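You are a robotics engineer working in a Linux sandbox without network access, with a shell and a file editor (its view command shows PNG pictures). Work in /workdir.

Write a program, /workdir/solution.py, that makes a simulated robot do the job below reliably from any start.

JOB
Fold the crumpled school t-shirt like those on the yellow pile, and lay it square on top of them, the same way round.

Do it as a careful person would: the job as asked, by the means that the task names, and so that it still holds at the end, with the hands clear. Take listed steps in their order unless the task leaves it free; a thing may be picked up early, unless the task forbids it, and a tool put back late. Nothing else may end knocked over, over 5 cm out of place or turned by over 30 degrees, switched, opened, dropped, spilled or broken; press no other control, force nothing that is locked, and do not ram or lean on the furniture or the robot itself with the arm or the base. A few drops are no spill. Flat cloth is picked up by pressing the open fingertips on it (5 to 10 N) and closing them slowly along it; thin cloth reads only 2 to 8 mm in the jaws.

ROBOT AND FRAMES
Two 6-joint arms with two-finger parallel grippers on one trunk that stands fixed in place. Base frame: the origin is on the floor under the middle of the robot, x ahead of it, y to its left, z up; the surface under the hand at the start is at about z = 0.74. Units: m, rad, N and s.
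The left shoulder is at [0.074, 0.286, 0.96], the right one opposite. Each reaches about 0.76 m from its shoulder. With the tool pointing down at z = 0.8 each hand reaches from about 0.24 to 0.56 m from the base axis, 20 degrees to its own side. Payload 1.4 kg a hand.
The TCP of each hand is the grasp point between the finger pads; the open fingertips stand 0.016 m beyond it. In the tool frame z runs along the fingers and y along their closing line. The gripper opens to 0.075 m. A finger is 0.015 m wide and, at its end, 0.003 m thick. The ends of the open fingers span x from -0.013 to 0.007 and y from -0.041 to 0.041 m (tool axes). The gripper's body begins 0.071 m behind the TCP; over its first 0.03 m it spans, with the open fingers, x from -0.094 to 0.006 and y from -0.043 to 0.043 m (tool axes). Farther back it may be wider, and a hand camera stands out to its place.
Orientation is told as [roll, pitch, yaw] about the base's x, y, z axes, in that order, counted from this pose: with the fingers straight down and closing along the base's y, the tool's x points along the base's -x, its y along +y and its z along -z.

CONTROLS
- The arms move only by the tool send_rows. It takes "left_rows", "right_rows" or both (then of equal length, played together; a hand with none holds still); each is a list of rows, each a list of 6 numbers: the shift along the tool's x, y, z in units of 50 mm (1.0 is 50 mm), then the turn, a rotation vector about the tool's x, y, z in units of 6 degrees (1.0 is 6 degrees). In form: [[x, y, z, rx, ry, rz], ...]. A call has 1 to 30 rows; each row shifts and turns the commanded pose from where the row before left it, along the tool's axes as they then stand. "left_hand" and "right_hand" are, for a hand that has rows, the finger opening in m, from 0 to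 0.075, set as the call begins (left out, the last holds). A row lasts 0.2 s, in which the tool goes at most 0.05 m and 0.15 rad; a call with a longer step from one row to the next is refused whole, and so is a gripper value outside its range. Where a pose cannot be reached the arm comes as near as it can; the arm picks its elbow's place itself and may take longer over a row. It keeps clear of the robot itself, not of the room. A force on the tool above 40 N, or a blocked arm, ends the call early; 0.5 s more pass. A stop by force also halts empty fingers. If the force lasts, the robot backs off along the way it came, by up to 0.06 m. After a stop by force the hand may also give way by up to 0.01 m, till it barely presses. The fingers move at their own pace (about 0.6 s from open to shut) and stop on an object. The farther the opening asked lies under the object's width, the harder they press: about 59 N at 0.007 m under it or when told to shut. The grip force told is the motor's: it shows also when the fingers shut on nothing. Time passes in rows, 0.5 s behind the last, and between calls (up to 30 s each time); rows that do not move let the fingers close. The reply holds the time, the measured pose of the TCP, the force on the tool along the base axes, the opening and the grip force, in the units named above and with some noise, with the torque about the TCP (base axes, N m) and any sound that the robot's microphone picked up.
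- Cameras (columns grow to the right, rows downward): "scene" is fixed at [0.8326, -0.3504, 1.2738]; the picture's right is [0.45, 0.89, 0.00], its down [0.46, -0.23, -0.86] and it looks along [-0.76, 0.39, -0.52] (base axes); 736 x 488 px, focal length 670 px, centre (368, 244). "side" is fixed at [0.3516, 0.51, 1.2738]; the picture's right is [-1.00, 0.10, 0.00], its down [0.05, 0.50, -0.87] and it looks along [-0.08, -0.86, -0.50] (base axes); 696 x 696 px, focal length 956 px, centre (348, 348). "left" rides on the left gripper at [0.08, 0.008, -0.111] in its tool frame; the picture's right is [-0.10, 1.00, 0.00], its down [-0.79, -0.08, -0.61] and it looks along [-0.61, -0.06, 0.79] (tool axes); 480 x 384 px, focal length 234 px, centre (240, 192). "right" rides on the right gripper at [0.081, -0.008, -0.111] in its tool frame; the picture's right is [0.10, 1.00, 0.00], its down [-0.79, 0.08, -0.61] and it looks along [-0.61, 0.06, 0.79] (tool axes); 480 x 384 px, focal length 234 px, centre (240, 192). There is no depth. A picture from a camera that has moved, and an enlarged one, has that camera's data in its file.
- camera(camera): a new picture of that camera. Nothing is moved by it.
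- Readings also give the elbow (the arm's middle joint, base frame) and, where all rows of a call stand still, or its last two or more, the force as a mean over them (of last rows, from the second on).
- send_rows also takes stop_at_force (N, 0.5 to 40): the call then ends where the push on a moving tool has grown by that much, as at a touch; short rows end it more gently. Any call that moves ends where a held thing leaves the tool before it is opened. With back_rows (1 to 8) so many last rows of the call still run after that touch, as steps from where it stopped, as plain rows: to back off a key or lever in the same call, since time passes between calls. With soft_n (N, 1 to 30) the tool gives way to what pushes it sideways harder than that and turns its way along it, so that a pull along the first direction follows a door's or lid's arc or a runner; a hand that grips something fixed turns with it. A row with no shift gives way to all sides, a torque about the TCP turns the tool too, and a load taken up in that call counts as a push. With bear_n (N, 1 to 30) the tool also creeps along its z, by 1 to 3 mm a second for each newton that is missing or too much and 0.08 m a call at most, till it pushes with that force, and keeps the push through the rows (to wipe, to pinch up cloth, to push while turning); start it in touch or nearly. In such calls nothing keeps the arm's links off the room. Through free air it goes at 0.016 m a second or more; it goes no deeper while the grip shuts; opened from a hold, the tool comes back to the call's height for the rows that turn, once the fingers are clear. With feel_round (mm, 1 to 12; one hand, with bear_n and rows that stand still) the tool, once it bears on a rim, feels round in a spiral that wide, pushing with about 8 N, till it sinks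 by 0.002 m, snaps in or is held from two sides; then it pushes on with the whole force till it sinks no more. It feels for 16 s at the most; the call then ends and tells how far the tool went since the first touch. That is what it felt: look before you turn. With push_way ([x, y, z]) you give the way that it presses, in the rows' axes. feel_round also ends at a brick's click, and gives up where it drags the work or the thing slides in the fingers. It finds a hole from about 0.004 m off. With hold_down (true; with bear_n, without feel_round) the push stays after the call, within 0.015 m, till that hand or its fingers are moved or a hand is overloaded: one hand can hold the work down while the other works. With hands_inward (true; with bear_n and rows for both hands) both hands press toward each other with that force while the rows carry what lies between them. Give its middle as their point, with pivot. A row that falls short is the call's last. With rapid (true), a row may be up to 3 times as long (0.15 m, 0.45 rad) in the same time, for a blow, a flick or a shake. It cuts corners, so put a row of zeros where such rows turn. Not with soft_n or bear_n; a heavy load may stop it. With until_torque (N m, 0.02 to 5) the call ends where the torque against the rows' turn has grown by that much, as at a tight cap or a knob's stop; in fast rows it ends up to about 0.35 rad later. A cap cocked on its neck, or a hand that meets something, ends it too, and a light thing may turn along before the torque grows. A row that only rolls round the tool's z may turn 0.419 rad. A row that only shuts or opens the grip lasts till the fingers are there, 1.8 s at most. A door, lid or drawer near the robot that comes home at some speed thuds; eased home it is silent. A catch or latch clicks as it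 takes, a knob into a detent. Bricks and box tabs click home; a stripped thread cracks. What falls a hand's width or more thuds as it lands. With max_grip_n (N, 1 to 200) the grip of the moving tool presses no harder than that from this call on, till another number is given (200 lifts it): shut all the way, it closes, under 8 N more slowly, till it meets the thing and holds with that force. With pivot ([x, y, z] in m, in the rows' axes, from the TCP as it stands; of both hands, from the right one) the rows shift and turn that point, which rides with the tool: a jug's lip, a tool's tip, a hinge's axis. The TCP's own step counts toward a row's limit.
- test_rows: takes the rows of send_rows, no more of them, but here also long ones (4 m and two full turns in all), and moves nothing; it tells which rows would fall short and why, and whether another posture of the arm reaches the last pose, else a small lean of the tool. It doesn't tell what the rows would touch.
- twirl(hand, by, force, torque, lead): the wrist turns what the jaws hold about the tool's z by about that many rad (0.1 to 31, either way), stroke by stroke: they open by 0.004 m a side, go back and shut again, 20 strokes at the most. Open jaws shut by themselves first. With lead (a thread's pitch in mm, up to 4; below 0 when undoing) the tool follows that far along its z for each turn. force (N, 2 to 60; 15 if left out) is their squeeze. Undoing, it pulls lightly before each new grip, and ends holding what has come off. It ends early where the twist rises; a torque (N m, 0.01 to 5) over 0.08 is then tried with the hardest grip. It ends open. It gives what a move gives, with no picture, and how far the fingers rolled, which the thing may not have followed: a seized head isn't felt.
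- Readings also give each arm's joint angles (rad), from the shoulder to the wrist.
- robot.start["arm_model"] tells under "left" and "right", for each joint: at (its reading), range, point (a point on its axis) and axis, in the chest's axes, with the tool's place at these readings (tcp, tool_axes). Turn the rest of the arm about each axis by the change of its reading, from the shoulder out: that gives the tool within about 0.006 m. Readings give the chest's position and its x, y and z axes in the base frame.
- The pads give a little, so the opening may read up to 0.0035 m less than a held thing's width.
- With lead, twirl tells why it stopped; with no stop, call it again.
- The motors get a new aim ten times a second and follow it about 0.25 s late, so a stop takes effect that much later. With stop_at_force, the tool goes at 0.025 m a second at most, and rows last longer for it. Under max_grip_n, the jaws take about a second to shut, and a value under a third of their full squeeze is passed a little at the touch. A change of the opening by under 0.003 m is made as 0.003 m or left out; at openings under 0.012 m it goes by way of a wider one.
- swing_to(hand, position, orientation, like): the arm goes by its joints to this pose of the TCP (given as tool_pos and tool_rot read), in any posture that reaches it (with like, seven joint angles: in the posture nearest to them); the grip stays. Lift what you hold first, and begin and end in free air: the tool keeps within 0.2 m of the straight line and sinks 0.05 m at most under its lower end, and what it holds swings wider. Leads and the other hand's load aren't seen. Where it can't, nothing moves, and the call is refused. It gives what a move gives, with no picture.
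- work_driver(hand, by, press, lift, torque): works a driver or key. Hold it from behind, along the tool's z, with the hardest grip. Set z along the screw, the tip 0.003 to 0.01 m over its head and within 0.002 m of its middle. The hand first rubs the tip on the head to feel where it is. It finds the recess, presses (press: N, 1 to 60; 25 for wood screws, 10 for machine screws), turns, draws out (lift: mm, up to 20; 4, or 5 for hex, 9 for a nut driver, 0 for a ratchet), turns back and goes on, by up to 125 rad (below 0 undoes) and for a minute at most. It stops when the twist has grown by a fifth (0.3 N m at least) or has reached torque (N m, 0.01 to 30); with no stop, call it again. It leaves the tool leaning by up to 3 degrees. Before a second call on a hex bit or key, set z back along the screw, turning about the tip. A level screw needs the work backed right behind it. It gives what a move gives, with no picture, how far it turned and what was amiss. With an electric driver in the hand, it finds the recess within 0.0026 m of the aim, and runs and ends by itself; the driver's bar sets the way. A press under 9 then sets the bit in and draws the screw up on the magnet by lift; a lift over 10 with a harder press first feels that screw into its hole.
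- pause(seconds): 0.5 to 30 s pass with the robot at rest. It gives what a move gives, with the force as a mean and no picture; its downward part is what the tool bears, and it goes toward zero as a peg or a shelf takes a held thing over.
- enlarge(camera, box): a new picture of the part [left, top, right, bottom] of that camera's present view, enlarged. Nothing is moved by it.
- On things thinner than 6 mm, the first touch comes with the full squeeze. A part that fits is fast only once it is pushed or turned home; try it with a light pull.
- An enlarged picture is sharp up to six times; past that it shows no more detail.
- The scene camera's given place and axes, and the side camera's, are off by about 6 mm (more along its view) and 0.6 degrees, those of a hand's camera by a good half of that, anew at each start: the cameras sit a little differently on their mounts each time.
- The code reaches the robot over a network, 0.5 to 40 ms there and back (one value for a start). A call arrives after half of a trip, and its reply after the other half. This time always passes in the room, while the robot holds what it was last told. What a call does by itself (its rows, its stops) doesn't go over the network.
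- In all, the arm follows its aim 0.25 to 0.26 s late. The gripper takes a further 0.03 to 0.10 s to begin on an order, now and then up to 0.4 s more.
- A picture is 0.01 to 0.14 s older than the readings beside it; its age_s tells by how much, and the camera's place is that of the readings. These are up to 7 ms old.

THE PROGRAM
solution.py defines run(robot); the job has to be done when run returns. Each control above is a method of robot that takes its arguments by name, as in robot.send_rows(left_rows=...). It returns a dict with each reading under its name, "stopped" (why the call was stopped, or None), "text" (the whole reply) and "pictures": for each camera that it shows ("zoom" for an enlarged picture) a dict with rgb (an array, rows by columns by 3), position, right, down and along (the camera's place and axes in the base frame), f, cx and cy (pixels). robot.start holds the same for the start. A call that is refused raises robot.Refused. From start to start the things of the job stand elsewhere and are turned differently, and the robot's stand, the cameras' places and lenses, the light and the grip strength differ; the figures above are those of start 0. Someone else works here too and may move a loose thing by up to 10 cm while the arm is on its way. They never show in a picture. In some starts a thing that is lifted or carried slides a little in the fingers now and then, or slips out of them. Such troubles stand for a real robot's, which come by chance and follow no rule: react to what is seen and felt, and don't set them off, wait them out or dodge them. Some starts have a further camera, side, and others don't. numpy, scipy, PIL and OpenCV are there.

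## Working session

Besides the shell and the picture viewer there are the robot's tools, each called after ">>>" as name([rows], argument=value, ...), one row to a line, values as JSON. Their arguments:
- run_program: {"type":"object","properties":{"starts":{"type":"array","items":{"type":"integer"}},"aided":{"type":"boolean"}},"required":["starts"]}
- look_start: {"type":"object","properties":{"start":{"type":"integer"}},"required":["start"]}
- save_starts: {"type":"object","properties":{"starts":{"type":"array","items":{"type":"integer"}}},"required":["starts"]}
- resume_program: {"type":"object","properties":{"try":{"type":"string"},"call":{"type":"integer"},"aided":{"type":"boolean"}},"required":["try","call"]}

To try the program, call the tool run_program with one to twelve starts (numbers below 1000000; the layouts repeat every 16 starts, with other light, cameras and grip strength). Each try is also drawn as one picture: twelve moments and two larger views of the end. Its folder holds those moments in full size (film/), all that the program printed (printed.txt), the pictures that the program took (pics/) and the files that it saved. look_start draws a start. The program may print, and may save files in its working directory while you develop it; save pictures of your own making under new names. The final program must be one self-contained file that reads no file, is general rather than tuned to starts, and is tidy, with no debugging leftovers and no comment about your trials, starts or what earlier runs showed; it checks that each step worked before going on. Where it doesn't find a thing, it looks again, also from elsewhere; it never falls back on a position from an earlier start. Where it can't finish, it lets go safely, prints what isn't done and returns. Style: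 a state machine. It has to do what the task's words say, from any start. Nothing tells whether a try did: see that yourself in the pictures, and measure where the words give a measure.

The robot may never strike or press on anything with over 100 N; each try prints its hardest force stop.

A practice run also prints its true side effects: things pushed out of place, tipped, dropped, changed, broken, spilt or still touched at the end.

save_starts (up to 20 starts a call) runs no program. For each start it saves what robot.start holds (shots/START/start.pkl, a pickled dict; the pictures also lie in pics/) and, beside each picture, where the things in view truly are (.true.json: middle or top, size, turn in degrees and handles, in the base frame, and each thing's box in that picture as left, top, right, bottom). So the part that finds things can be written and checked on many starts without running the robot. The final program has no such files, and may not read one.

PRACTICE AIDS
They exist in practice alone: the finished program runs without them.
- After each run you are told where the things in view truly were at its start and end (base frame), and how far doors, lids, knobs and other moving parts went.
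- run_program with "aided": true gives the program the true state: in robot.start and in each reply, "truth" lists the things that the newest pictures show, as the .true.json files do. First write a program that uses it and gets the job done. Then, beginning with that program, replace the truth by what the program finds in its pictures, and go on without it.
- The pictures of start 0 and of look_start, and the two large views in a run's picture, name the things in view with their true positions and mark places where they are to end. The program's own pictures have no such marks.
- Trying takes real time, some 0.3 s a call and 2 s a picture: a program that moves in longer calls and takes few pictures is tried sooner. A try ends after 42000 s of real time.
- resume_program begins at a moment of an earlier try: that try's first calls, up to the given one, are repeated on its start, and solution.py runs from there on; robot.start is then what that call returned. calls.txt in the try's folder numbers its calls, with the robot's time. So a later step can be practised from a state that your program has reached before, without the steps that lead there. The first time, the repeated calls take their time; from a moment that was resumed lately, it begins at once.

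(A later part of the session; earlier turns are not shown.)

```bash
cd /workdir; cat dev/src/30_move.py
```

```text
# ---------------------------------------------------------------- moving

# The radius of gyration of the folded shirt.
GYRATION = 0.08
# Openings of shut fingers: below the first they have lost the cloth, and above the second they have it safely.
EMPTY, FIRM = 0.0011, 0.0016
PARKED = {hand: np.array([0.25 * side, 0.0, 1.75, 1.35, 0.0, 0.0]) for hand, side in SIDE.items()}


class Setback(Exception):
    """A step did not work out; the job lets go and takes stock anew."""


class Hands:
    """Moves both arms along true fingertip poses and takes their pictures."""

    def __init__(self, robot):
        self.robot = robot
        self.arms = {hand: Arm(hand, robot.start) for hand in SIDE}
        self.lookouts, self.bundle, self.time = {}, None, 0.0

    def __getitem__(self, hand):
        return self.arms[hand]

    def send(self, aims, grip=None, touching=False, **options):
        """Play commanded poses, one a row, and check the hold; returns how many ran, up to one that fell short."""
        length = len(next(iter(aims.values()))[0])
        for first in range(0, length, 30):
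            call = dict(options)
            for hand, (places, axes) in aims.items():
                arm = self.arms[hand]
                p = np.r_[[arm.aim[0]], places[first:first + 30]]
                R = np.r_[[arm.aim[1]], axes[first:first + 30]]
                shifts = np.einsum('nji,nj->ni', R[:-1], np.diff(p, axis=0)) / 0.05
                turns = Rotation.from_matrix(np.swapaxes(R[:-1], 1, 2) @ R[1:]).as_rotvec() / np.radians(6)
                call[hand + '_rows'] = np.hstack([shifts, turns]).tolist()
                if grip and hand in grip:
                    call[hand + '_hand'] = float(grip[hand])
                    arm.holding &= grip[hand] == 0
            try:
                reply = self.robot.send_rows(**call)
            except self.robot.Refused as refusal:
                raise Setback('a move was refused: %s' % refusal)
            self.time = reply['time']
            for hand, (places, axes) in aims.items():
                self.arms[hand].aim = places[:first + 30][-1], axes[:first + 30][-1]
            for arm in self.arms.values():
                arm.note(reply)
            short = re.search(r'row (\d+)', ' '.join(note for name, note in reply.items() if 'out of reach' in name))
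            self.trace_call(call, reply)  # DEV
            if short or reply['stopped'] or first + 30 >= length:
                for hand in aims:
                    self._follow(self.arms[hand], bool(short or reply['stopped']), touching)
            for arm in self.arms.values():
                if arm.holding and arm.width < EMPTY:
                    arm.holding = False
                    raise Setback('the shirt slipped from the fingers')
            if reply['stopped']:
                raise Setback('a move was stopped: %s' % reply['stopped'])
            if short:
                return first + int(short[1])
        return length

    @staticmethod
    def _follow(arm, cut_short, touching):
        """Keep the commanded pose in step with the robot's, which a stop or a push shifts."""
        if touching and not cut_short:
            arm.unsure = True
            return
        share = 1.0 if cut_short or arm.unsure else 0.4
        lag = Rotation.from_matrix(arm.read[1] @ arm.aim[1].T).as_rotvec()
        arm.aim = arm.aim[0] + share * (arm.read[0] - arm.aim[0]), turn(share * lag) @ arm.aim[1]
        arm.unsure = cut_short

    def play(self, aims, step=0.048, swing=0.145, hold=0, skips=4, **options):
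        """Follow commanded poses, slower near full stretch; a few that fall short are skipped."""
        paths, costs = {}, []
        for hand, (places, axes) in aims.items():
            aim = self.arms[hand].aim
            paths[hand] = places, turns = np.r_[[aim[0]], places], Rotation.from_matrix(np.r_[[aim[1]], axes])
            bends = np.maximum(inverse(hand, places, turns.as_matrix())[0][:, 2] - FORE_BEND, 0.2)
            costs += [np.linalg.norm(np.diff(places, axis=0), axis=1) / step,
                      (turns[:-1].inv() * turns[1:]).magnitude() / swing, np.abs(np.diff(1 / bends)) / 0.3]
        clock = np.r_[0, np.cumsum(np.max(costs, 0) + 1e-6)]
        ticks = np.r_[np.linspace(0, clock[-1], int(np.ceil(clock[-1])) + 1)[1:], [clock[-1]] * hold]
        rows = {hand: (resampled(ticks, clock, places), Slerp(clock, turns)(ticks).as_matrix())
                for hand, (places, turns) in paths.items()}
        done = self.send(rows, **options)
        arrived = all(self.arms[hand].is_near(places[-1], axes[-1]) for hand, (places, axes) in rows.items())
        if done < len(ticks) - hold and not arrived:
            if not skips:
                raise Setback('a move fell short')
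            onwards = min(done + 1, len(ticks) - 1)
            self.play({hand: (places[onwards:], axes[onwards:]) for hand, (places, axes) in rows.items()},
                      step, swing, hold, skips - 1, **options)

    def glide(self, paths, **options):
        """Follow true fingertip poses."""
        self.play({hand: self.arms[hand].command(np.reshape(tips, (-1, 3)), np.reshape(axes, (-1, 3, 3)))
                   for hand, (tips, axes) in paths.items()}, **options)

    def stay(self, hands, rows=1, **options):
        aims = {hand: tuple(np.repeat(half[None], rows, 0) for half in self.arms[hand].aim) for hand in hands}
        self.send(aims, **options)

    def course(self, hand, points, turns, tilts, firm, other):
        """Fingertip poses through points, turned and tilted about as given; exactly so if firm is None."""
        pose = self.arms[hand].pose
        points = np.r_[[pose[0]], np.reshape(points, (-1, 3))]
        shares = np.linspace(0, 1, len(points))[1:]
        yaw, tilt = yaw_and_lean(pose[1])
        turns = np.r_[0, turns * shares if np.isscalar(turns) else turns]
        tilts = np.r_[[tilt], np.broadcast_to(tilts, (len(shares), 2))]
        marks = np.linspace(0, len(shares), 3 * len(shares) + 1)[1:]
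        path = resampled(marks, np.arange(len(points)), np.c_[points, turns, tilts])
        tips, yaws, tilts = path[:, :3], yaw + path[:, 3], path[:, 4:]
        if firm is None:
            return tips, posed(yaws, tilts)
        return tips, self.arms[hand].axes_along(pose[1], tips, yaws, tilts, firm, other)

    def carry(self, routes, turns=0.0, tilts=(0.0, 0.0), firm=0.3, leans=None, **options):
        """Take the fingertips through points; the tools turn, and tilt from their leans, as the reach allows."""
        paths, order = {}, list(routes)
        for hand in order + order[:-1]:
            other = self.arms[OTHER[hand]]
            body = None if other.hand in routes else other.balls
            if other.hand in paths:
                body = balls(other.hand, other.solve(*paths[other.hand])[0])
            wanted = tilts + leans[hand] if leans else tilts
            paths[hand] = self.course(hand, routes[hand], turns, wanted, firm, body)
        self.glide(paths, **options)

    def hang(self, goals, shares=(0.05, 0.35, 0.75, 1), rises=(0.25, 0.6, 0.9, 1)):
        """Lift the shirt with both hands to two places, never drawing them farther apart than at either end."""
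        tips = {hand: arm.tip for hand, arm in self.arms.items()}
        middle, line = (tips['left'] + tips['right']) / 2, (tips['left'] - tips['right'])[:2]
        new_middle, new_line = (goals['left'] + goals['right']) / 2, (goals['left'] - goals['right'])[:2]
        swing = wrap(bearing(new_line) - np.pi / 2) - wrap(bearing(line) - np.pi / 2)
        shares, rises = np.array(shares), np.array(rises)
        halves = (np.linalg.norm(line) * (1 - shares) + np.linalg.norm(new_line) * shares) / 2
        centres = middle[:2] + shares[:, None] * (new_middle - middle)[:2]
        offsets = halves[:, None] * heading(bearing(line) + shares * swing)
        self.carry({hand: at(centres + side * offsets, tips[hand][2] + rises * (goals[hand][2] - tips[hand][2]))
                    for hand, side in SIDE.items()}, swing * shares, firm=0.05)

    def lay_crease(self, routes, out, tilt=0.6, leans=None):
        """Bring a held crease down along routes, tilt it outwards, and leave it with a stroke that flattens it."""
        tilts = -out * np.minimum(np.linspace(0, tilt + 0.2, len(routes['left'])), tilt)[:, None]
        self.carry(routes, tilts=tilts, firm=6, leans=leans, step=0.04)
        self.stay(routes, grip={hand: 0.025 for hand in routes}, touching=True)
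        stroke = at(np.outer([0.02, 0.025], out), [0.012, 0.09])
        self.carry({hand: route[-1] + stroke for hand, route in routes.items()},
                   tilts=tilts[-1], firm=2, leans=leans, step=0.04)

    def stretch(self, longest):
        """Draw the hands apart step by step till the cloth holds them back; returns the length between them."""
        left, right = self.arms['left'], self.arms['right']
        line = unit(left.tip - right.tip)
        lag = 0.0
        while lag < 0.014 and np.linalg.norm(left.tip - right.tip) < longest:
            wider = {hand: self.arms[hand].pose[0] + 0.018 * side * line for hand, side in SIDE.items()}
            self.carry(wider, touching=True)
            lag = (left.aim[0] - left.read[0] - right.aim[0] + right.read[0]) @ line
        left.unsure = right.unsure = False
        return np.linalg.norm(left.tip - right.tip) - 0.3 * lag

    def travel(self, goals, **options):
        """Go by the joints to joint angles, on the shortest of several ways that keeps the arms clear."""
        now = {hand: arm.joints for hand, arm in self.arms.items()}
        last = {**now, **goals}
        free = [hand for hand in SIDE if not self.arms[hand].holding]
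        parked = {**now, **{hand: PARKED[hand] for hand in free}}

        def aside(posture, swing, lift):
            return {hand: q + np.array([swing * SIDE[hand], -lift, 0, lift / 2, 0, 0]) * (hand in free)
                    for hand, q in posture.items()}

        def legs(one, two):
            return [[two]] + [[{**one, hand: two[hand]}, two] for hand in SIDE]

        plans = legs(now, last) + [out + back for out in legs(now, parked) for back in legs(parked, last)]
        for detour in ((0.15, 0), (0.4, 0), (0, 0.25), (0.3, 0.25)):
            leave, come = aside(now, *detour), aside(last, *detour)
            plans += [[leave, last], [come, last], [leave, come, last]]
        aims = min((self._passage([now] + plan) for plan in plans), key=rating)[1]
        self.play({hand: aim for hand, aim in aims.items() if hand in goals or np.ptp(aim[0], axis=0).max() > 0.01},
                  step=0.07, swing=0.26, rapid=True, **options)

    def _passage(self, postures):
        """The cost of going through postures of both arms without sinking low, and the commanded poses on the way."""
        shares, aims, ways, faults = np.linspace(0, 1, 17)[:, None], {}, {}, 0
        for hand, arm in self.arms.items():
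            q = np.concatenate([one[hand] + shares * (two[hand] - one[hand])
                                for one, two in zip(postures, postures[1:])])
            places, axes = forward(hand, q)[:2]
            places[:, 2] = np.maximum(places[:, 2], min(places[0, 2], places[-1, 2], TABLE + 0.18))
            aims[hand], (ways[hand], inside) = (places[1:], axes[1:]), inverse(hand, places, axes)
            faults += shortfall(np.minimum(own_gap(hand, ways[hand], arm.relief), inside / 10), 0.002)
        gaps = gap_between(*(balls(hand, ways[hand]) for hand in SIDE))
        length = np.abs(np.diff(np.hstack(list(ways.values())), axis=0)).max(1).sum()
        return length + 1500 * (faults + shortfall(gaps, CLEARANCE)) + 100 * shortfall(gaps, 0.025), aims

    def stand_aside(self, hands):
        """Park empty hands high up before their own shoulders."""
        self.rise(hands)
        self.travel({hand: PARKED[hand] for hand in hands})

    def rise(self, hands, height=TABLE + 0.11, **options):
        """Lift hands straight out of the cloth."""
        low = [hand for hand in hands if self.arms[hand].pose[0][2] < height - 0.01]
        if low:
            self.carry({hand: at(self.arms[hand].pose[0], height) for hand in low}, **options)

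    def let_go(self, hands, opening=0.03):
        if hands:
            self.stay(hands, grip={hand: opening for hand in hands}, touching=True)
            self.rise(hands)

    def view(self, hand):
        view = View(hand, self.robot.camera(camera=hand)['pictures'][hand], self.arms)
        if self.arms[hand].white is not None:
            view.classify(self.arms[hand].white)
        return view

    def _lookouts(self, hand):
        """Many high postures of an arm, with the place and axes of its camera."""
        if hand not in self.lookouts:
            q = np.random.default_rng(0).uniform([-1.1, -0.5, 0.6, 0.9, -0.6, -1.95], [1.1, 0.9, 1.9, 1.46, 0.6, 1.95],
                                                 (9000, 6))
            p, R = forward(hand, q)[:2]
            good = (p[:, 2] > TABLE + 0.2) & (R[:, 2, 2] < -0.7) & (np.abs(p[:, 1]) < 0.66)
            good &= own_gap(hand, q, self.arms[hand].relief) > 0.02
            side = SIDE[hand]
            axes = np.array([[-0.1 * side, 0.995, 0], [-0.785, -0.079 * side, -0.615], [-0.612, -0.061 * side, 0.789]])
            self.lookouts[hand] = q[good], p[good] + R[good] @ HAND_CAMERA, axes @ np.swapaxes(R[good], 1, 2)
        return self.lookouts[hand]

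    def _best_lookout(self, hand, points, known, other, taken, focus):
        """The posture whose picture adds the most to what is known of these points, and shows all those in focus."""
        def gain(shown):
            return np.maximum(shown - known, 0).mean(1) + 0.3 * shown[:, focus].min(1, initial=1)

        q, places, axes = self._lookouts(hand)
        rays = points - places[:, None]
        local = rays @ np.swapaxes(axes, 1, 2)
        slopes = local[..., :2] / np.maximum(local[..., 2:], 1e-3) * [SIDE[hand], 1]
        cells = np.clip(slopes * 50 + 60, 0, 119).astype(int)
        clear = np.zeros((120, 120), np.uint8)
        clear[23:98, 13:108] = 1
        cv2.fillPoly(clear, [(GRIPPER_OUTLINE * 50 + 60).astype(np.int32)], 0)
        quality = grown(clear, -3)[cells[..., 1], cells[..., 0]] * (0.4 - 0.6 * unit(rays)[..., 2] ** 3)
        effort = np.abs(q - self.arms[hand].joints).max(1)
        for view in taken:
            effort += 10 * (np.linalg.norm(places - view.lens.position, axis=1) < 0.1)
        order = np.argsort(0.03 * effort - gain(quality))[:150]
        ways, room = unit(rays[order]), other - places[order, None]
        hidden = (np.linalg.norm(np.cross(ways[:, :, None], room[:, None]), axis=-1) < BALLS[:, 4] + 0.025).any(-1)
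        quality = quality[order] * ~hidden
        score = gain(quality) - 0.03 * effort[order]
        score += 10 * np.minimum(gap_between(balls(hand, q[order]), other) - 0.04, 0)
        return q[order[np.argmax(score)]], quality[np.argmax(score)]

    def look(self, points, hands=tuple(SIDE), rounds=3, least=1):
        """Views from empty hands that together show these points; if several are asked for, all show the middle."""
        self.rise(hands)
        known, views = np.zeros(len(points)), []
        focus = np.linalg.norm(points - points.mean(0), axis=1) < 0.08 * (least > 1)
        for _ in range(rounds):
            goals, expected = {}, known
            for hand in sorted(hands, key=lambda name: -SIDE[name] * points[:, 1].mean()):
                other = OTHER[hand]
                if other in goals:
                    body = balls(other, goals[other])
                elif other in hands:
                    body = balls(other, PARKED[other])
                else:
                    body = self.arms[other].balls
                goals[hand], quality = self._best_lookout(hand, points, 0.8 * expected, body, views, focus)
                expected = np.maximum(expected, quality)
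            self.travel(goals, grip={hand: OPEN for hand in hands}, hold=3)
            for view in map(self.view, hands):
                views.append(view)
                shown = ndimage.map_coordinates(view.clear, view.lens.project(points)[:, ::-1].T, order=0)
                known = np.maximum(known, shown * (0.4 - 0.6 * unit(points - view.lens.position)[:, 2] ** 3))
            if (known > 0.45).mean() >= 0.97 and len(views) >= least:
                break
        self.bundle.add(views)
        return views

    def pinch_poses(self, hand, spot, closing, slant, goal, turning, onwards, z):
        """Tool axes that reach a spot with level fingertips, best first; their joints (read, then true) and costs.

        The tool is to turn by so much on its way to a goal, or else to go onwards by a list of (shift, tilt).
        """
        yaws = np.radians(np.arange(0, 360, 15)) + bearing(closing)
        yaws, leans = (a.ravel() for a in np.meshgrid(yaws, np.radians(np.arange(-45, 46, 5))))
        R = posed(yaws, heading(yaws) * leans[:, None])
        cost = 1.5 * leans ** 2 + (wrap(yaws + np.pi / 2 - bearing(closing), np.pi) / slant) ** 2
        useful = (cost < 20) & (inverse(hand, at(spot, z + 0.05), R)[1] > -0.3)
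        R, cost = R[useful], cost[useful]
        shifts, tilts = map(np.array, zip((0 * UP, (0, 0)), (0.07 * UP, (0, 0)), *onwards))
        tips, axes = at(spot, z) + shifts, turn(at(-across(tilts), 0.0)) @ R[:, None]
        q, slack = self.arms[hand].solve(tips, axes)
        base = shoulder_axis(hand)[:2]
        roll = q[:, 0, 5] - turning + (0 if goal is None else bearing(goal[:2] - base) - bearing(spot - base))
        cost += (0.05 * (q[:, 0, 5] ** 2 + roll ** 2) + 5 * np.maximum(np.abs(roll) - 1.9, 0)
                 - 4 * np.clip(slack, -0.5, 0).sum(1))
        order = np.argsort(cost)
        order = order[slack[order, :2].min(1) > 0][:40]
        true = inverse(hand, tips - axes[order] @ FINGERTIP, axes[order])[0]
        return R[order], np.concatenate([q[order], true], 1), cost[order]

    def choose(self, grips, slant=0.6, goals=None, turning=0.0, onwards=(), z=TABLE):
        """The best (spot, tool axes) for one or both hands at their (spot, way inwards), and the cost."""
        poses = [self.pinch_poses(hand, spot, across(inward), slant, goals and goals[hand], turning, onwards, z)
                 for hand, (spot, inward) in grips.items()]
        axes, joints, costs = zip(*poses)
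        total = costs[0]
        if len(grips) > 1:
            one, two = grips
            gaps = gap_between(balls(one, joints[0][:, None]), balls(two, joints[1][None]))
            total = costs[0][:, None] + costs[1] + 120 * np.maximum(0.032 - gaps.min(-1), 0)
            total[gaps[..., :2].min(-1) < CLEARANCE] = np.inf
        if not np.isfinite(total).any():
            return None, np.inf
        picks = np.unravel_index(total.argmin(), total.shape)
        return {hand: (grips[hand][0], own[pick]) for hand, own, pick in zip(grips, axes, picks)}, total.min()

    def press(self, grasps, opening, force, z=TABLE, top=0.025):
        """Bring open fingertips over each (spot, axes), and press them on the cloth."""
        self.rise(list(grasps), z + 0.07)
        above = {hand: self.arms[hand].solve(at(spot, z + 0.07), R)[0] for hand, (spot, R) in grasps.items()}
        idle = [hand for hand in SIDE if hand not in grasps and not self.arms[hand].holding]
        if idle:
            above[idle[0]] = PARKED[idle[0]]
        self.travel(above, grip={hand: opening for hand in grasps})
        self.bear(grasps, force, z, top)

    def bear(self, grasps, force, z, top):
        """Come down from the top of the cloth to a height, and bear on it till the push shows."""
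        self.glide({hand: ([at(spot, z + top), at(spot, z + 0.004)], [R, R]) for hand, (spot, R) in grasps.items()},
                   step=0.025, touching=True)
        for _ in range(3):
            self.stay(grasps, 2, bear_n=force, touching=True)
            if min(self.arms[hand].push for hand in grasps) > 0.6 * force:
                break
        for hand in grasps:
            arm = self.arms[hand]
            arm.aim = at(arm.aim[0], arm.read[0][2] - 0.001 * force), arm.aim[1]

    def pinch(self, grasps, centre, opening=0.04, top=0.025, z=TABLE, least=FIRM):
        """Press open fingertips on the cloth and close them; a hand that gets too little tries again, farther in."""
        if grasps is None:
            raise Setback('the shirt is out of reach')
        self.press(grasps, opening, 6, z, top)
        for last in (False, True):
            self.stay(grasps, grip={hand: 0.0 for hand in grasps}, max_grip_n=50, touching=True)
            for hand in grasps:
                self.arms[hand].holding = self.arms[hand].width > (EMPTY if last else least)
            grasps = {hand: (spot + 0.007 * unit(centre - spot), R)
                      for hand, (spot, R) in grasps.items() if not self.arms[hand].holding}
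            if not grasps:
                return
            if last:
                raise Setback('the fingers shut on nothing')
            self.glide({hand: (at(spot, z + top), R) for hand, (spot, R) in grasps.items()}, hold=2,
                       grip={hand: opening for hand in grasps})
            self.bear(grasps, 9, z, top)

    def level_axes(self, hand, tips, turns, left):
        """Tool axes that keep both fingertips level through as many points as they can, turning so; and their cost.

        It costs what is given in left to stop at a point.
        """
        yaws = np.radians(np.arange(0, 360, 10))[:, None, None] + turns[:, None]
        leans = np.radians(np.arange(-48, 49, 4))
        R = posed(yaws + 0 * leans, heading(yaws) * leans[:, None])
        q, slack = self.arms[hand].solve(tips[:, None], R)
        slack[:, 0] = np.minimum(slack[:, 0], self.arms[hand].solve(tips[0] + 0.06 * UP, R[:, 0])[1])
        costs = np.where(slack > 0, 0.5 * leans ** 2 + 0.03 * q[..., 5] ** 2 + 2 * np.maximum(0.1 - slack, 0), np.inf)
        totals = np.maximum.accumulate(costs.min(2), 1) + left
        yaw, last = np.unravel_index(totals.argmin(), totals.shape)
        return R[yaw, np.arange(len(tips)), costs[yaw].argmin(1)][:last + 1], totals.min()

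    def shove(self, frames, z, force, ahead=0.0):
        """Slide the packet through frames under one open hand, so far ahead of its middle; returns the last reached."""
        turns, options = np.unwrap([frames[0].angle_to(frame) for frame in frames]), []
        left = np.linalg.norm([frames[-1].origin - frame.origin for frame in frames], axis=1)
        left += 0.1 * np.abs(turns[-1] - turns)
        shift = frames[0].local(frames[-1].origin)
        limits = (-0.065, -0.042), (0.05, 0.042)
        lever = np.clip(-GYRATION ** 2 * turns[-1] * across(shift) / (shift @ shift + 1e-5), *limits)
        lever += ahead * shift / (np.linalg.norm(shift) + 0.005)
        for hand, offset in itertools.product(SIDE, (0, 0.02, 0.04, 0.06, 0.1)):
            hold = np.clip(lever + offset * unit(frames[-1].local(shoulder_axis(hand))), *limits)
            tips = at([frame.place(hold) for frame in frames], z)
            stops = 10 * left + (left > 0) + 2 * (left > 0.8 * left[0]) + offset * (3 + 60 * (left[0] - left))
            axes, cost = self.level_axes(hand, tips, turns, stops)
            options.append((cost, hand, tips[:len(axes)], axes))
        hand, tips, axes = min(options, key=rating)[1:]
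        self.trace('shove', hand, len(tips), len(frames), np.r_[yaw_and_lean(axes[0])], np.r_[yaw_and_lean(axes[-1])], 'hold', frames[0].local(tips[0]), tips[-1], round(turns[-1], 2), shift)  # DEV
        if len(tips) < 2:
            raise Setback('the folded shirt is out of reach')
        self.press({hand: (tips[0, :2], axes[0])}, OPEN, force, z, 0.035)
        sunk = self.arms[hand].pose[0][2] - z
        self.glide({hand: (tips[1:] + sunk * UP, axes[1:])}, step=0.03, swing=0.12, bear_n=force, touching=True)
        lag = np.clip(at(tips[-1] - self.arms[hand].tip, 0.0), -0.015, 0.015)
        self.glide({hand: (tips[-1] + sunk * UP + lag, axes[-1])}, bear_n=force, touching=True)
        self.rise([hand], z + 0.11, firm=2)
        return frames[len(tips) - 1]


def shortfall(gaps, wanted):
    """By how much the gaps on a way fall below what is wanted, and below those at its ends."""
    return max(min(wanted, gaps[0], gaps[-1]) - gaps.min(), 0)


def yaw_and_lean(R):
    """The yaw and lean from which posed gives these tool axes."""
    lean = unit(R[:2, 2]) * np.arctan2(np.linalg.norm(R[:2, 2]), -R[2, 2])
    return bearing(-(turn(at(across(lean), 0.0)) @ R)[:, 0]), lean
```

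```bash
cd /workdir; cat dev/src/25_scene.py; cat dev/ed.py; cat dev/devhooks.py; cat dev/dryall.sh
```

```text
# ---------------------------------------------------------------- the table and the pile

# The gap between the pile and the folded shirt that waits to be drawn onto it.
BERTH_GAP = 0.04


def find_table(views, agreed):
    """Cells of the table's top, and those among them on which nothing but cloth lies."""
    votes = weight = 0
    for view in views:
        quality = view.quality(ROOM)
        votes = votes + quality * view.flat(view.cloth | view.pale & (view.light > 0.6), ROOM)
        weight = weight + quality
    labels, count = ndimage.label(grown(grown(votes > 0.55 * weight + 0.01, -4), 4))
    hits = np.bincount(ROOM.sample(labels, agreed, 0).astype(int), minlength=count + 2)
    bare = labels == 1 + np.argmax(hits[1:])
    table = ROOM.fill(cv2.convexHull(ROOM.outline(bare).astype(np.float32))[:, 0])
    return table, bare


def find_room(table, bare, cloth):
    """The free part of the table, bare or under the shirt, within reach and clear of other things; and those things."""
    free = bare | grown(cloth, 17) & table
    things = grown(grown(table & ~free & (shelf_distance(ROOM.xy) > 0.06), -10), 10)
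    near = np.min([np.linalg.norm(ROOM.xy - shoulder_axis(hand)[:2], axis=-1) for hand in SIDE], 0) < 0.77
    return grown(grown(free, 5), -5) & near & ~grown(things, 22), things


def depth_in(mask, grid):
    """How far each cell lies inside a mask; below zero outside it."""
    return grid.cell * (ndimage.distance_transform_edt(mask) - ndimage.distance_transform_edt(~mask))


class Frame:
    """A place and a direction on the table; its coordinates run along that way and to the left of it."""

    def __init__(self, origin, way):
        self.origin, self.way = np.array(origin, float), unit(way)

    @property
    def axes(self):
        return np.array([self.way, across(self.way)])

    def place(self, local):
        return self.origin + np.asarray(local) @ self.axes

    def above(self, local):
        """Points in the air from two coordinates and a height over the table."""
        local = np.asarray(local, float)
        return at(self.place(local[..., :2]), TABLE + local[..., 2])

    def routes(self, plan):
        return {hand: self.above(points) for hand, points in plan.items()}

    def local(self, xy):
        return (np.asarray(xy)[..., :2] - self.origin) @ self.axes.T

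    def moved(self, shift, angle=0.0):
        """A copy that is shifted along its own axes and turned."""
        other = copy.copy(self)
        other.origin, other.way = self.place(shift), heading(bearing(self.way) + angle)
        return other

    def angle_to(self, other):
        return wrap(bearing(other.way) - bearing(self.way))


def box(along, sideways):
    """The corners of a rectangle between two limits each way."""
    return np.array([(along[i], sideways[j]) for i, j in ((0, 0), (0, 1), (1, 1), (1, 0))], float)


def beaded(corners, step=0.01):
    """Evenly spaced points along a chain of corners."""
    corners = np.asarray(corners, float)
    lengths = np.r_[0, np.cumsum(np.linalg.norm(np.diff(corners, axis=0), axis=1))]
    return resampled(np.arange(0, lengths[-1], step), lengths, corners)


def spread_over(grid, mask, count=90):
    """About so many table points, evenly spread over a mask."""
    step = max(1, int(np.sqrt(mask.sum() / count)))
    return at(grid.xy[::step, ::step][mask[::step, ::step]], TABLE)


def points_in(polygon, margin=0.03):
    return spread_over(ROOM, grown(ROOM.fill(polygon), margin / ROOM.cell))


def find_sites(room, footprint, effort, angles):
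    """For each angle, the (cost, frame) in which a footprint lies on the free table at the least effort; best first.

    The effort is told by a function; it is given one that turns the hands' local points into places in many frames.
    """
    origins = ROOM.xy[::5, ::5][(room[::5, ::5] > 0) & (ROOM.xy[::5, ::5, 0] < 0.75)]
    footprint, sites = beaded(np.r_[footprint, footprint[:1]], 0.05), []
    footprint = np.r_[footprint, (footprint[::3] + footprint.mean(0)) / 2]
    for angle in angles:
        frame = Frame((0, 0), heading(angle))
        margins = ROOM.sample(room, origins[:, None] + frame.place(footprint), 0)
        costs = (8 * np.maximum(0.008 - margins, 0) + 0.03 * np.maximum(0.04 - margins, 0)).sum(1)
        costs += effort(lambda plan: {hand: at(origins, 0.0)[:, None] + route
                                      for hand, route in frame.routes(plan).items()})
        sites.append((costs.min(), Frame(origins[costs.argmin()], frame.way)))
    return sorted(sites, key=rating)


def rating(option):
    return option[0]


def uncrossed(plan):
    """The angles of a frame in which the left hand ends its route to the left of the right one."""
    return np.radians(np.arange(10, 171, 10)) - bearing(plan['left'][-1] - plan['right'][-1])


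def abreast(profile, span):
    """Routes for both hands side by side, from a list of (way travelled, height); the left hand is at half the span."""
    return {hand: np.insert(np.array(profile, float), 1, side * span / 2, 1) for hand, side in SIDE.items()}


def find_badge(views, near, within=0.08):
    """Where the lines of sight to the badge meet near a point, or None if no view shows it whole."""
    grid, weight = around(near, within + 0.03), 0.04
    normal, pull, count = weight * np.outer(UP, UP), weight * near[2] * UP, 0
    for view in views:
        labels = ndimage.label(grown(grown(view.flat(view.badge, grid, near[2]) > 0.5, -3), 3))[0]
        spots = [labels == label for label in np.unique(labels)[1:]]
        spots = [(np.linalg.norm(grid.xy[spot].mean(0) - near[:2]), spot)
                 for spot in spots if spot.sum() * grid.cell ** 2 > 0.0005]
        miss, spot = min(spots, key=rating, default=(np.inf, None))
        if miss < within and view.quality(grid, near[2])[grown(spot, 2)].min() > 0.15:
            way = unit(at(grid.xy[spot].mean(0), near[2]) - view.lens.position)
            sideways = np.eye(3) - np.outer(way, way)
            normal, pull, count = normal + sideways, pull + sideways @ view.lens.position, count + 1
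    return np.linalg.solve(normal, pull) if count else None


class Packet(Frame):
    """Folded cloth seen from above: the rectangle round its middle, with the way along its length to the collar."""

    def __init__(self, grid, mask, badge, top):
        cells, outline = grid.xy[mask], grid.outline(mask)
        chords = (np.roll(outline, 30, 0) - outline) @ (1, 1j)
        ways = heading(np.angle((chords ** 4 / (np.abs(chords) ** 3 + 1e-12)).sum()) / 4 + np.array([0, np.pi / 2]))
        low, high = np.percentile(cells @ ways.T, [2, 98], axis=0)
        super().__init__((low + high) / 2 @ ways, ways[np.argmax(high - low)])
        self.width, self.length = np.sort(high - low) / 0.96
        self.top = top
        self.fullness = len(cells) * grid.cell ** 2 / (self.length * self.width)
        self.overhang = (np.abs(self.local(outline)) - (self.length / 2, self.width / 2)).max()
        self.badge = None
        if badge is not None:
            self.way *= 1 if (self.local(badge)[0] < 0) == (self.length < 0.32) else -1
            self.badge = self.local(badge)

    def corners(self, margin=0.0):
        return self.place(box(*np.outer([self.length / 2 + margin, self.width / 2 + margin], [-1, 1])))

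    def block(self, bottom=TABLE, margin=0.0):
        return np.r_[at(self.corners(margin), bottom), at(self.corners(margin), self.top + margin)]


def find_stack(views, near):
    """The stack with a badge on top near a point, measured without its sides; None if there is no such thing."""
    badge = find_badge(views, near, 0.14)
    if badge is None:
        return None
    grid = around(badge, 0.26)
    chart = Map(views, grid, badge[2] - 0.004)
    chart.cloth &= Map(views, grid, TABLE + 0.008).cloth
    for blob in chart.blobs():
        if grid.sample(blob, badge[None])[0] > 0.5:
            return Packet(grid, blob, badge, badge[2])
    return None


def cloth_patches(views, table):
    chart = Map(views, ROOM, TABLE + 0.02)
    chart.cloth &= table
    return chart.blobs(0.015)


def find_pile(views, table):
    """The fullest rectangle with a badge on top among the patches of cloth."""
    stacks = [find_stack(views, at(ROOM.xy[blob].mean(0), TABLE + 0.04)) for blob in cloth_patches(views, table)]
    stacks = [stack for stack in stacks if stack and stack.fullness > 0.9]
    return max(stacks, key=lambda stack: stack.fullness, default=None)


def locate_on_pile(views, pile, packet, badge):
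    """The pile and the packet on it, placed to fit the cloth and the badge in the views; and the share they miss."""
    packet = copy.copy(packet)
    packet.origin, packet.way, packet.top = badge[:2], pile.way, pile.top + 0.01
    zones = [view.clear & view.cover([pile.block(TABLE, 0.12)]) for view in views]
    area = sum((view.clear & view.cover([pile.block()])).sum() for view in views)

    def both(change):
        return pile.moved(change[:2], 7 * change[2]), packet.moved(change[3:5], 7 * change[5]).moved(-packet.badge)

    def missed(below, above):
        return sum(((view.cover([below.block(), above.block(pile.top)]) != view.cloth) & zone).sum()
                   for view, zone in zip(views, zones)) / area

    def misfit(change):
        return missed(*both(change)) + 3 * np.abs(change[:3]).sum() + change[3:] ** 2 @ (500, 500, 5)

    change = np.zeros(6)
    for step in np.repeat([0.02, 0.01, 0.005, 0.0025], 4):
        change = min(change + step * np.r_[np.zeros((1, 6)), np.eye(6), -np.eye(6)], key=misfit)
    return *both(change), missed(*both(change))


def beyond(shift, angle):
    """A shift and a turn, each made longer by the slack that soft cloth takes up before it follows."""
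    return shift + unit(shift) * min(np.linalg.norm(shift), 0.008), angle + np.clip(angle, -0.08, 0.08)


def find_berth(pile, packet):
    """Where the packet is to wait, its fold to the pile: beyond the collar, or off a corner if that is too far."""
    base = shoulder_axis(nearer_hand(pile.origin))[:2]
    fold, side = pile.moved((pile.length / 2 + BERTH_GAP, 0)), np.sign(pile.local(base)[1])
    if np.linalg.norm(fold.origin - base) > 0.68:
        fold = pile.moved((pile.length / 2 + 0.011, side * (pile.width / 2 + 0.04)), side * np.pi / 4)
    return fold.moved((packet.length / 2, 0))


def way_round(pile, packet, berth):
    """Frames that take the packet round the pile to its berth."""
    shares, start, end = np.linspace(0, 1, 13), pile.local(packet.origin), pile.local(berth.origin)
    shift, angle = beyond(end - start, packet.angle_to(berth))
    line, askew = start + shares[:, None] * shift, angle * np.minimum(1.4 * shares, 1) - packet.angle_to(berth)
    keep_out = np.array([(pile.length + packet.length) / 2 + BERTH_GAP, pile.width + 0.07])
    keep_out = keep_out * (np.abs(end) / keep_out).max() + np.outer(np.minimum(0.07 * np.abs(askew), 0.035), (1, 0))
    line[1:] /= np.minimum((np.abs(line) / keep_out).max(1), 1)[1:, None]
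    return [pile.moved(*step) for step in zip(line, pile.angle_to(berth) + askew)]
def sub(name,*pairs):
    p=[f for f in __import__('glob').glob('/workdir/dev/src/*.py') if name in f.split('/')[-1]][0] if '/' not in name else name
    s=open(p).read()
    for a,b in zip(pairs[::2],pairs[1::2]):
        if isinstance(a,tuple):
            i=s.index(a[0]); j=s.index(a[1],i) if a[1] else len(s); s=s[:i]+b+s[j:]
        else:
            assert s.count(a)==1,(s.count(a),a); s=s.replace(a,b)
    open(p,'w').write(s)
import time, pickle, os, numpy as np, cv2
from PIL import Image
np.set_printoptions(precision=3, suppress=True, linewidth=220)
class Link:
    """counts calls, keeps the newest truth"""
    def __init__(s, robot, n=0):
        s.boxes={}; s.robot=robot; s.start=robot.start; s.Refused=robot.Refused; s.n=n; s.truth=None; s.last=None; s.t=robot.start.get('time',0); s.t0=time.time()
    def __getattr__(s,name):
        if name.startswith('__'): raise AttributeError(name)
        f=getattr(s.robot,name)
        def g(**k):
            t=time.time(); r=f(**k); s.n+=1; s.last=r if 'left_tool_pos' in r else s.last; s.real=time.time()-t
            s.dt=r.get('time',s.t)-s.t; s.t=r.get('time',s.t)
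            for x in r.get('truth') or []:
                if 'neck' in x: s.truth=x
                elif x.get('name','').startswith('folded'): s.boxes[round(x['centre'][2],2)]=x['centre'][:2]+[x['yaw']]
            return r
        return g
def log(*a):
    with open('log.txt','a') as f: print(*a,file=f)
def trace(self,*a):
    r=getattr(self,'robot',None) or self.hands.robot
    log(f'[{r.n} {r.t:.0f}s {time.time()-r.t0:.0f}]',*a)
def trace_call(self,call,reply):
    r=self.robot
    notes=[(k,v) for k,v in reply.items() if isinstance(v,str) and k!='text']
    s=' | '.join(f"{h[0]} n{len(call[h+'_rows'])} tip{self.arms[h].tip} lag{((self.arms[h].read[0]-self.arms[h].aim[0])*1000).round(0)} F{reply[h+'_force']} w{reply[h+'_width']}" for h in ('left','right') if h+'_rows' in call)
    log(f'   {r.n} {r.t:.1f}s dt{r.dt:.1f} real{r.real:.0f}',s,[k for k in call if not k.endswith('_rows')],notes or '')
def picture(chart,marks=(),mask=None,lines=()):
    im=np.clip(chart.colour*215,0,255).astype('u1'); g=chart.grid
    im=np.ascontiguousarray(im)
    m=chart.cloth if mask is None else mask
    cs=cv2.findContours(m.astype('u1'),cv2.RETR_LIST,cv2.CHAIN_APPROX_NONE)[0]
    cv2.drawContours(im,cs,-1,(255,255,255),1)
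    for L,c in lines: cv2.polylines(im,[np.round(g.index(L)[:,::-1]).astype('i4')],True,c,1)
    for p,c in marks: cv2.circle(im,tuple(int(v) for v in g.index(p)[::-1]),3,c,-1)
    return np.ascontiguousarray(im[::-1,::-1])
def keep(self,name,chart,marks=(),mask=None,lines=()):
    r=self.hands.robot; marks=[(p,(255,0,255)) for p in marks]; t=r.truth
    if t:
        marks+=[(p,c) for p,c in zip(t['own_corners']+[t['neck']],[(255,0,0),(255,90,0),(0,0,255),(0,160,255),(0,0,0)])]
        trace(self,name,'truth',t['own_corners'],t['neck'],t['lies_open'],t['top_z'],r.boxes)
    im=picture(chart,marks,mask,lines)
    cv2.putText(im,f'{os.path.basename(os.getcwd()).split("start")[-1]}:{r.n} {name}',(3,13),0,0.45,(0,255,0),1)
    Image.fromarray(im).save(f'm{r.n:04d}_{name}.png')
    views=[w.lens.__dict__|{'rgb':w.rgb,'clear':np.packbits(w.clear),'white':self.hands[w.lens.hand].white} for w in chart.views]
    if views: pickle.dump(dict(views=views,low=chart.grid.low,shape=chart.grid.shape,cell=chart.grid.cell,truth=t),open(f'm{r.n:04d}_{name}.pkl','wb'))
def snap(self,name):
    """enlarged views of the fixed cameras round the low hands"""
    r=self.hands.robot; tips=np.array([a.tip for a in self.hands.arms.values() if a.holding] or [np.r_[self.cloth.centre,0.76]]); c3=tips.mean(0); c3[2]=(c3[2]+0.74)/2
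    for c in ('scene','side'):
        try:
            p=r.camera(camera=c)['pictures'][c]; im=np.asarray(p['rgb']); d=c3-np.array(p['position']); z=d@p['along']
            u,v,h=p['cx']+p['f']*(d@p['right'])/z,p['cy']+p['f']*(d@p['down'])/z,p['f']*0.27/z
            box=[int(max(u-h,0)),int(max(v-h*0.75,0)),int(min(u+h,im.shape[1])),int(min(v+h*0.75,im.shape[0]))]
            Image.fromarray(im).crop(box).resize((640,480),Image.LANCZOS).save(f's{r.n:04d}_{name}_{c}.jpg')
        except Exception as e: log('snap',e)
def zoom(self,name,c3,half=0.17):
    r=self.hands.robot; p=r.camera(camera='scene')['pictures']['scene']; im=np.asarray(p['rgb']); d=np.array(c3)-np.array(p['position']); z=d@p['along']
    u,v,h=p['cx']+p['f']*(d@p['right'])/z,p['cy']+p['f']*(d@p['down'])/z,p['f']*half/z
    try:
        q=r.enlarge(camera='scene',box=[int(max(u-h,0)),int(max(v-h*0.75,0)),int(min(u+h,im.shape[1])),int(min(v+h*0.75,im.shape[0]))])['pictures']['zoom']
        Image.fromarray(np.asarray(q['rgb'])).resize((640,480),Image.LANCZOS).save(f's{r.n:04d}_{name}_scene.jpg')
    except Exception as e: log('zoom',e)
def install(ns):
    ns['Job'].zoom=zoom
    ns['Job'].snap=snap
    ns['Hands'].trace=trace; ns['Hands'].trace_call=trace_call; ns['Job'].trace=trace; ns['Job'].keep=keep
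import glob, traceback, zlib, io
LATE=('take_stock','second_side','roll','stage','stack','square_up')
def load(ns,f):
    class U(pickle.Unpickler):
        def find_class(s,m,n): return ns[n] if n in ns and m not in('numpy','builtins','collections') and isinstance(ns[n],type) else super().find_class(m,n)
    job,name,n,truth=U(io.BytesIO(zlib.decompress(open(f,'rb').read()))).load()
    if job.cloth:
        for v in job.cloth.chart.views+list(getattr(job,'views',[])): v.classify(job.hands[v.lens.hand].white)
    return job,name,n,truth
def drive(ns, robot, first=None, limit=90, setbacks=3, minutes=999, stop=(), prep=None, late=25):
    """runs the state machine, pickling the job before each state; picks a pickle up again when resumed"""
    link=Link(robot); job=None
    if robot.start.get('time',0)>0.01:
        for f in sorted(glob.glob('/workdir/runs/*/state_*.key'),reverse=True):
            k=pickle.load(open(f,'rb'))
            if abs(k['time']-robot.start['time'])<0.6 and all(np.allclose(k[h],robot.start.get(h+'_tool_pos',k[h]),atol=0.002) for h in('left','right')):
                job,name,link.n,link.truth=load(ns,f[:-4]+'.z'); job.hands.robot=link; log('resumed',f,robot.start['time']); break
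        if job is None: print('no state'); return
    else: job=ns['Job'](link); name='survey'
    if prep: first=prep(job) or first
    state=getattr(job,first or name); n=0; seen=[]
    while state and n<limit and not (n and state.__name__ in stop):
        used=(time.time()-link.t0)/60
        if used>minutes+(late if state.__name__ in LATE else 0): break
        n+=1; trace(job,'STATE',state.__name__); seen.append(state.__name__)
        try: dump(ns,job,state.__name__,link)
        except Exception: log(traceback.format_exc())
        try: state=state()
        except (ns['Setback'],ValueError,IndexError,TypeError) as e:
            if not isinstance(e,ns['Setback']): log(traceback.format_exc())
            setbacks-=1; trace(job,'SETBACK',state.__name__,e); seen.append('!'); state=job.recover
            if setbacks<0: break
        except Exception:
            log(traceback.format_exc()); print(traceback.format_exc()[-300:]); break
    dump(ns,job,state.__name__ if state else 'end',link)
    if state is None:
        try: job.finish(); zoom(job,'end',np.r_[job.pile.origin,job.pile.top])
        except Exception: log(traceback.format_exc())
    trace(job,'END',state and state.__name__,job.undone); log('PATH',' '.join(x for x in seen if x!='take_stock')); print(state and state.__name__,job.undone); return job
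def dump(ns,job,name,link):
    if not link.last: return
    import sys,types,copy,copyreg
    mod=ns['__name__']; old=sys.modules.get(mod); fake=types.ModuleType(mod); fake.__dict__.update(ns); sys.modules[mod]=fake
    r=job.hands.robot; job.hands.robot=None; lo=job.hands.lookouts; job.hands.lookouts={}
    class P(pickle.Pickler):
        def reducer_override(s,o):
            if type(o).__name__=='View': return (copyreg.__newobj__,(type(o),),{k:o.__dict__[k] for k in('lens','rgb','clear')})
            if type(o).__name__=='Grid': return (ns['Grid'],(o.low,o.low+(np.array(o.shape)-0.5)*o.cell,o.cell))
            return NotImplemented
    try:
        b=io.BytesIO(); P(b).dump((job,name,link.n,link.truth)); open(f'state_{link.n:04d}_{name}.z','wb').write(zlib.compress(b.getvalue(),1))
        pickle.dump({'time':link.last['time'],**{h:link.last[h+'_tool_pos'] for h in('left','right')}},open(f'state_{link.n:04d}_{name}.key','wb'))
    finally:
        job.hands.robot=r; job.hands.lookouts=lo
        if old is None: del sys.modules[mod]
        else: sys.modules[mod]=old
#!/bin/bash
export OMP_NUM_THREADS=1 OPENBLAS_NUM_THREADS=1
echo $@ | tr ' ' '\n' | xargs -P2 -I{} sh -c 'python /workdir/dev/fake.py {} > /tmp/fake_{}.out 2>&1'
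for s in $@; do echo "== $s: $(grep -c BAD /tmp/fake_$s.out) bad, $(grep -c ARMS /tmp/fake_$s.out) arms; $(tail -2 /tmp/fake_$s.out | tr '\n' ' ')"; grep -E 'SETBACK|PATH|Error' /tmp/fake_start$s/log.txt | grep -v "'scene'" | sed 's/survey take_tip start_afresh trail trail spread take_corners spread//' | cut -c1-250; done
```

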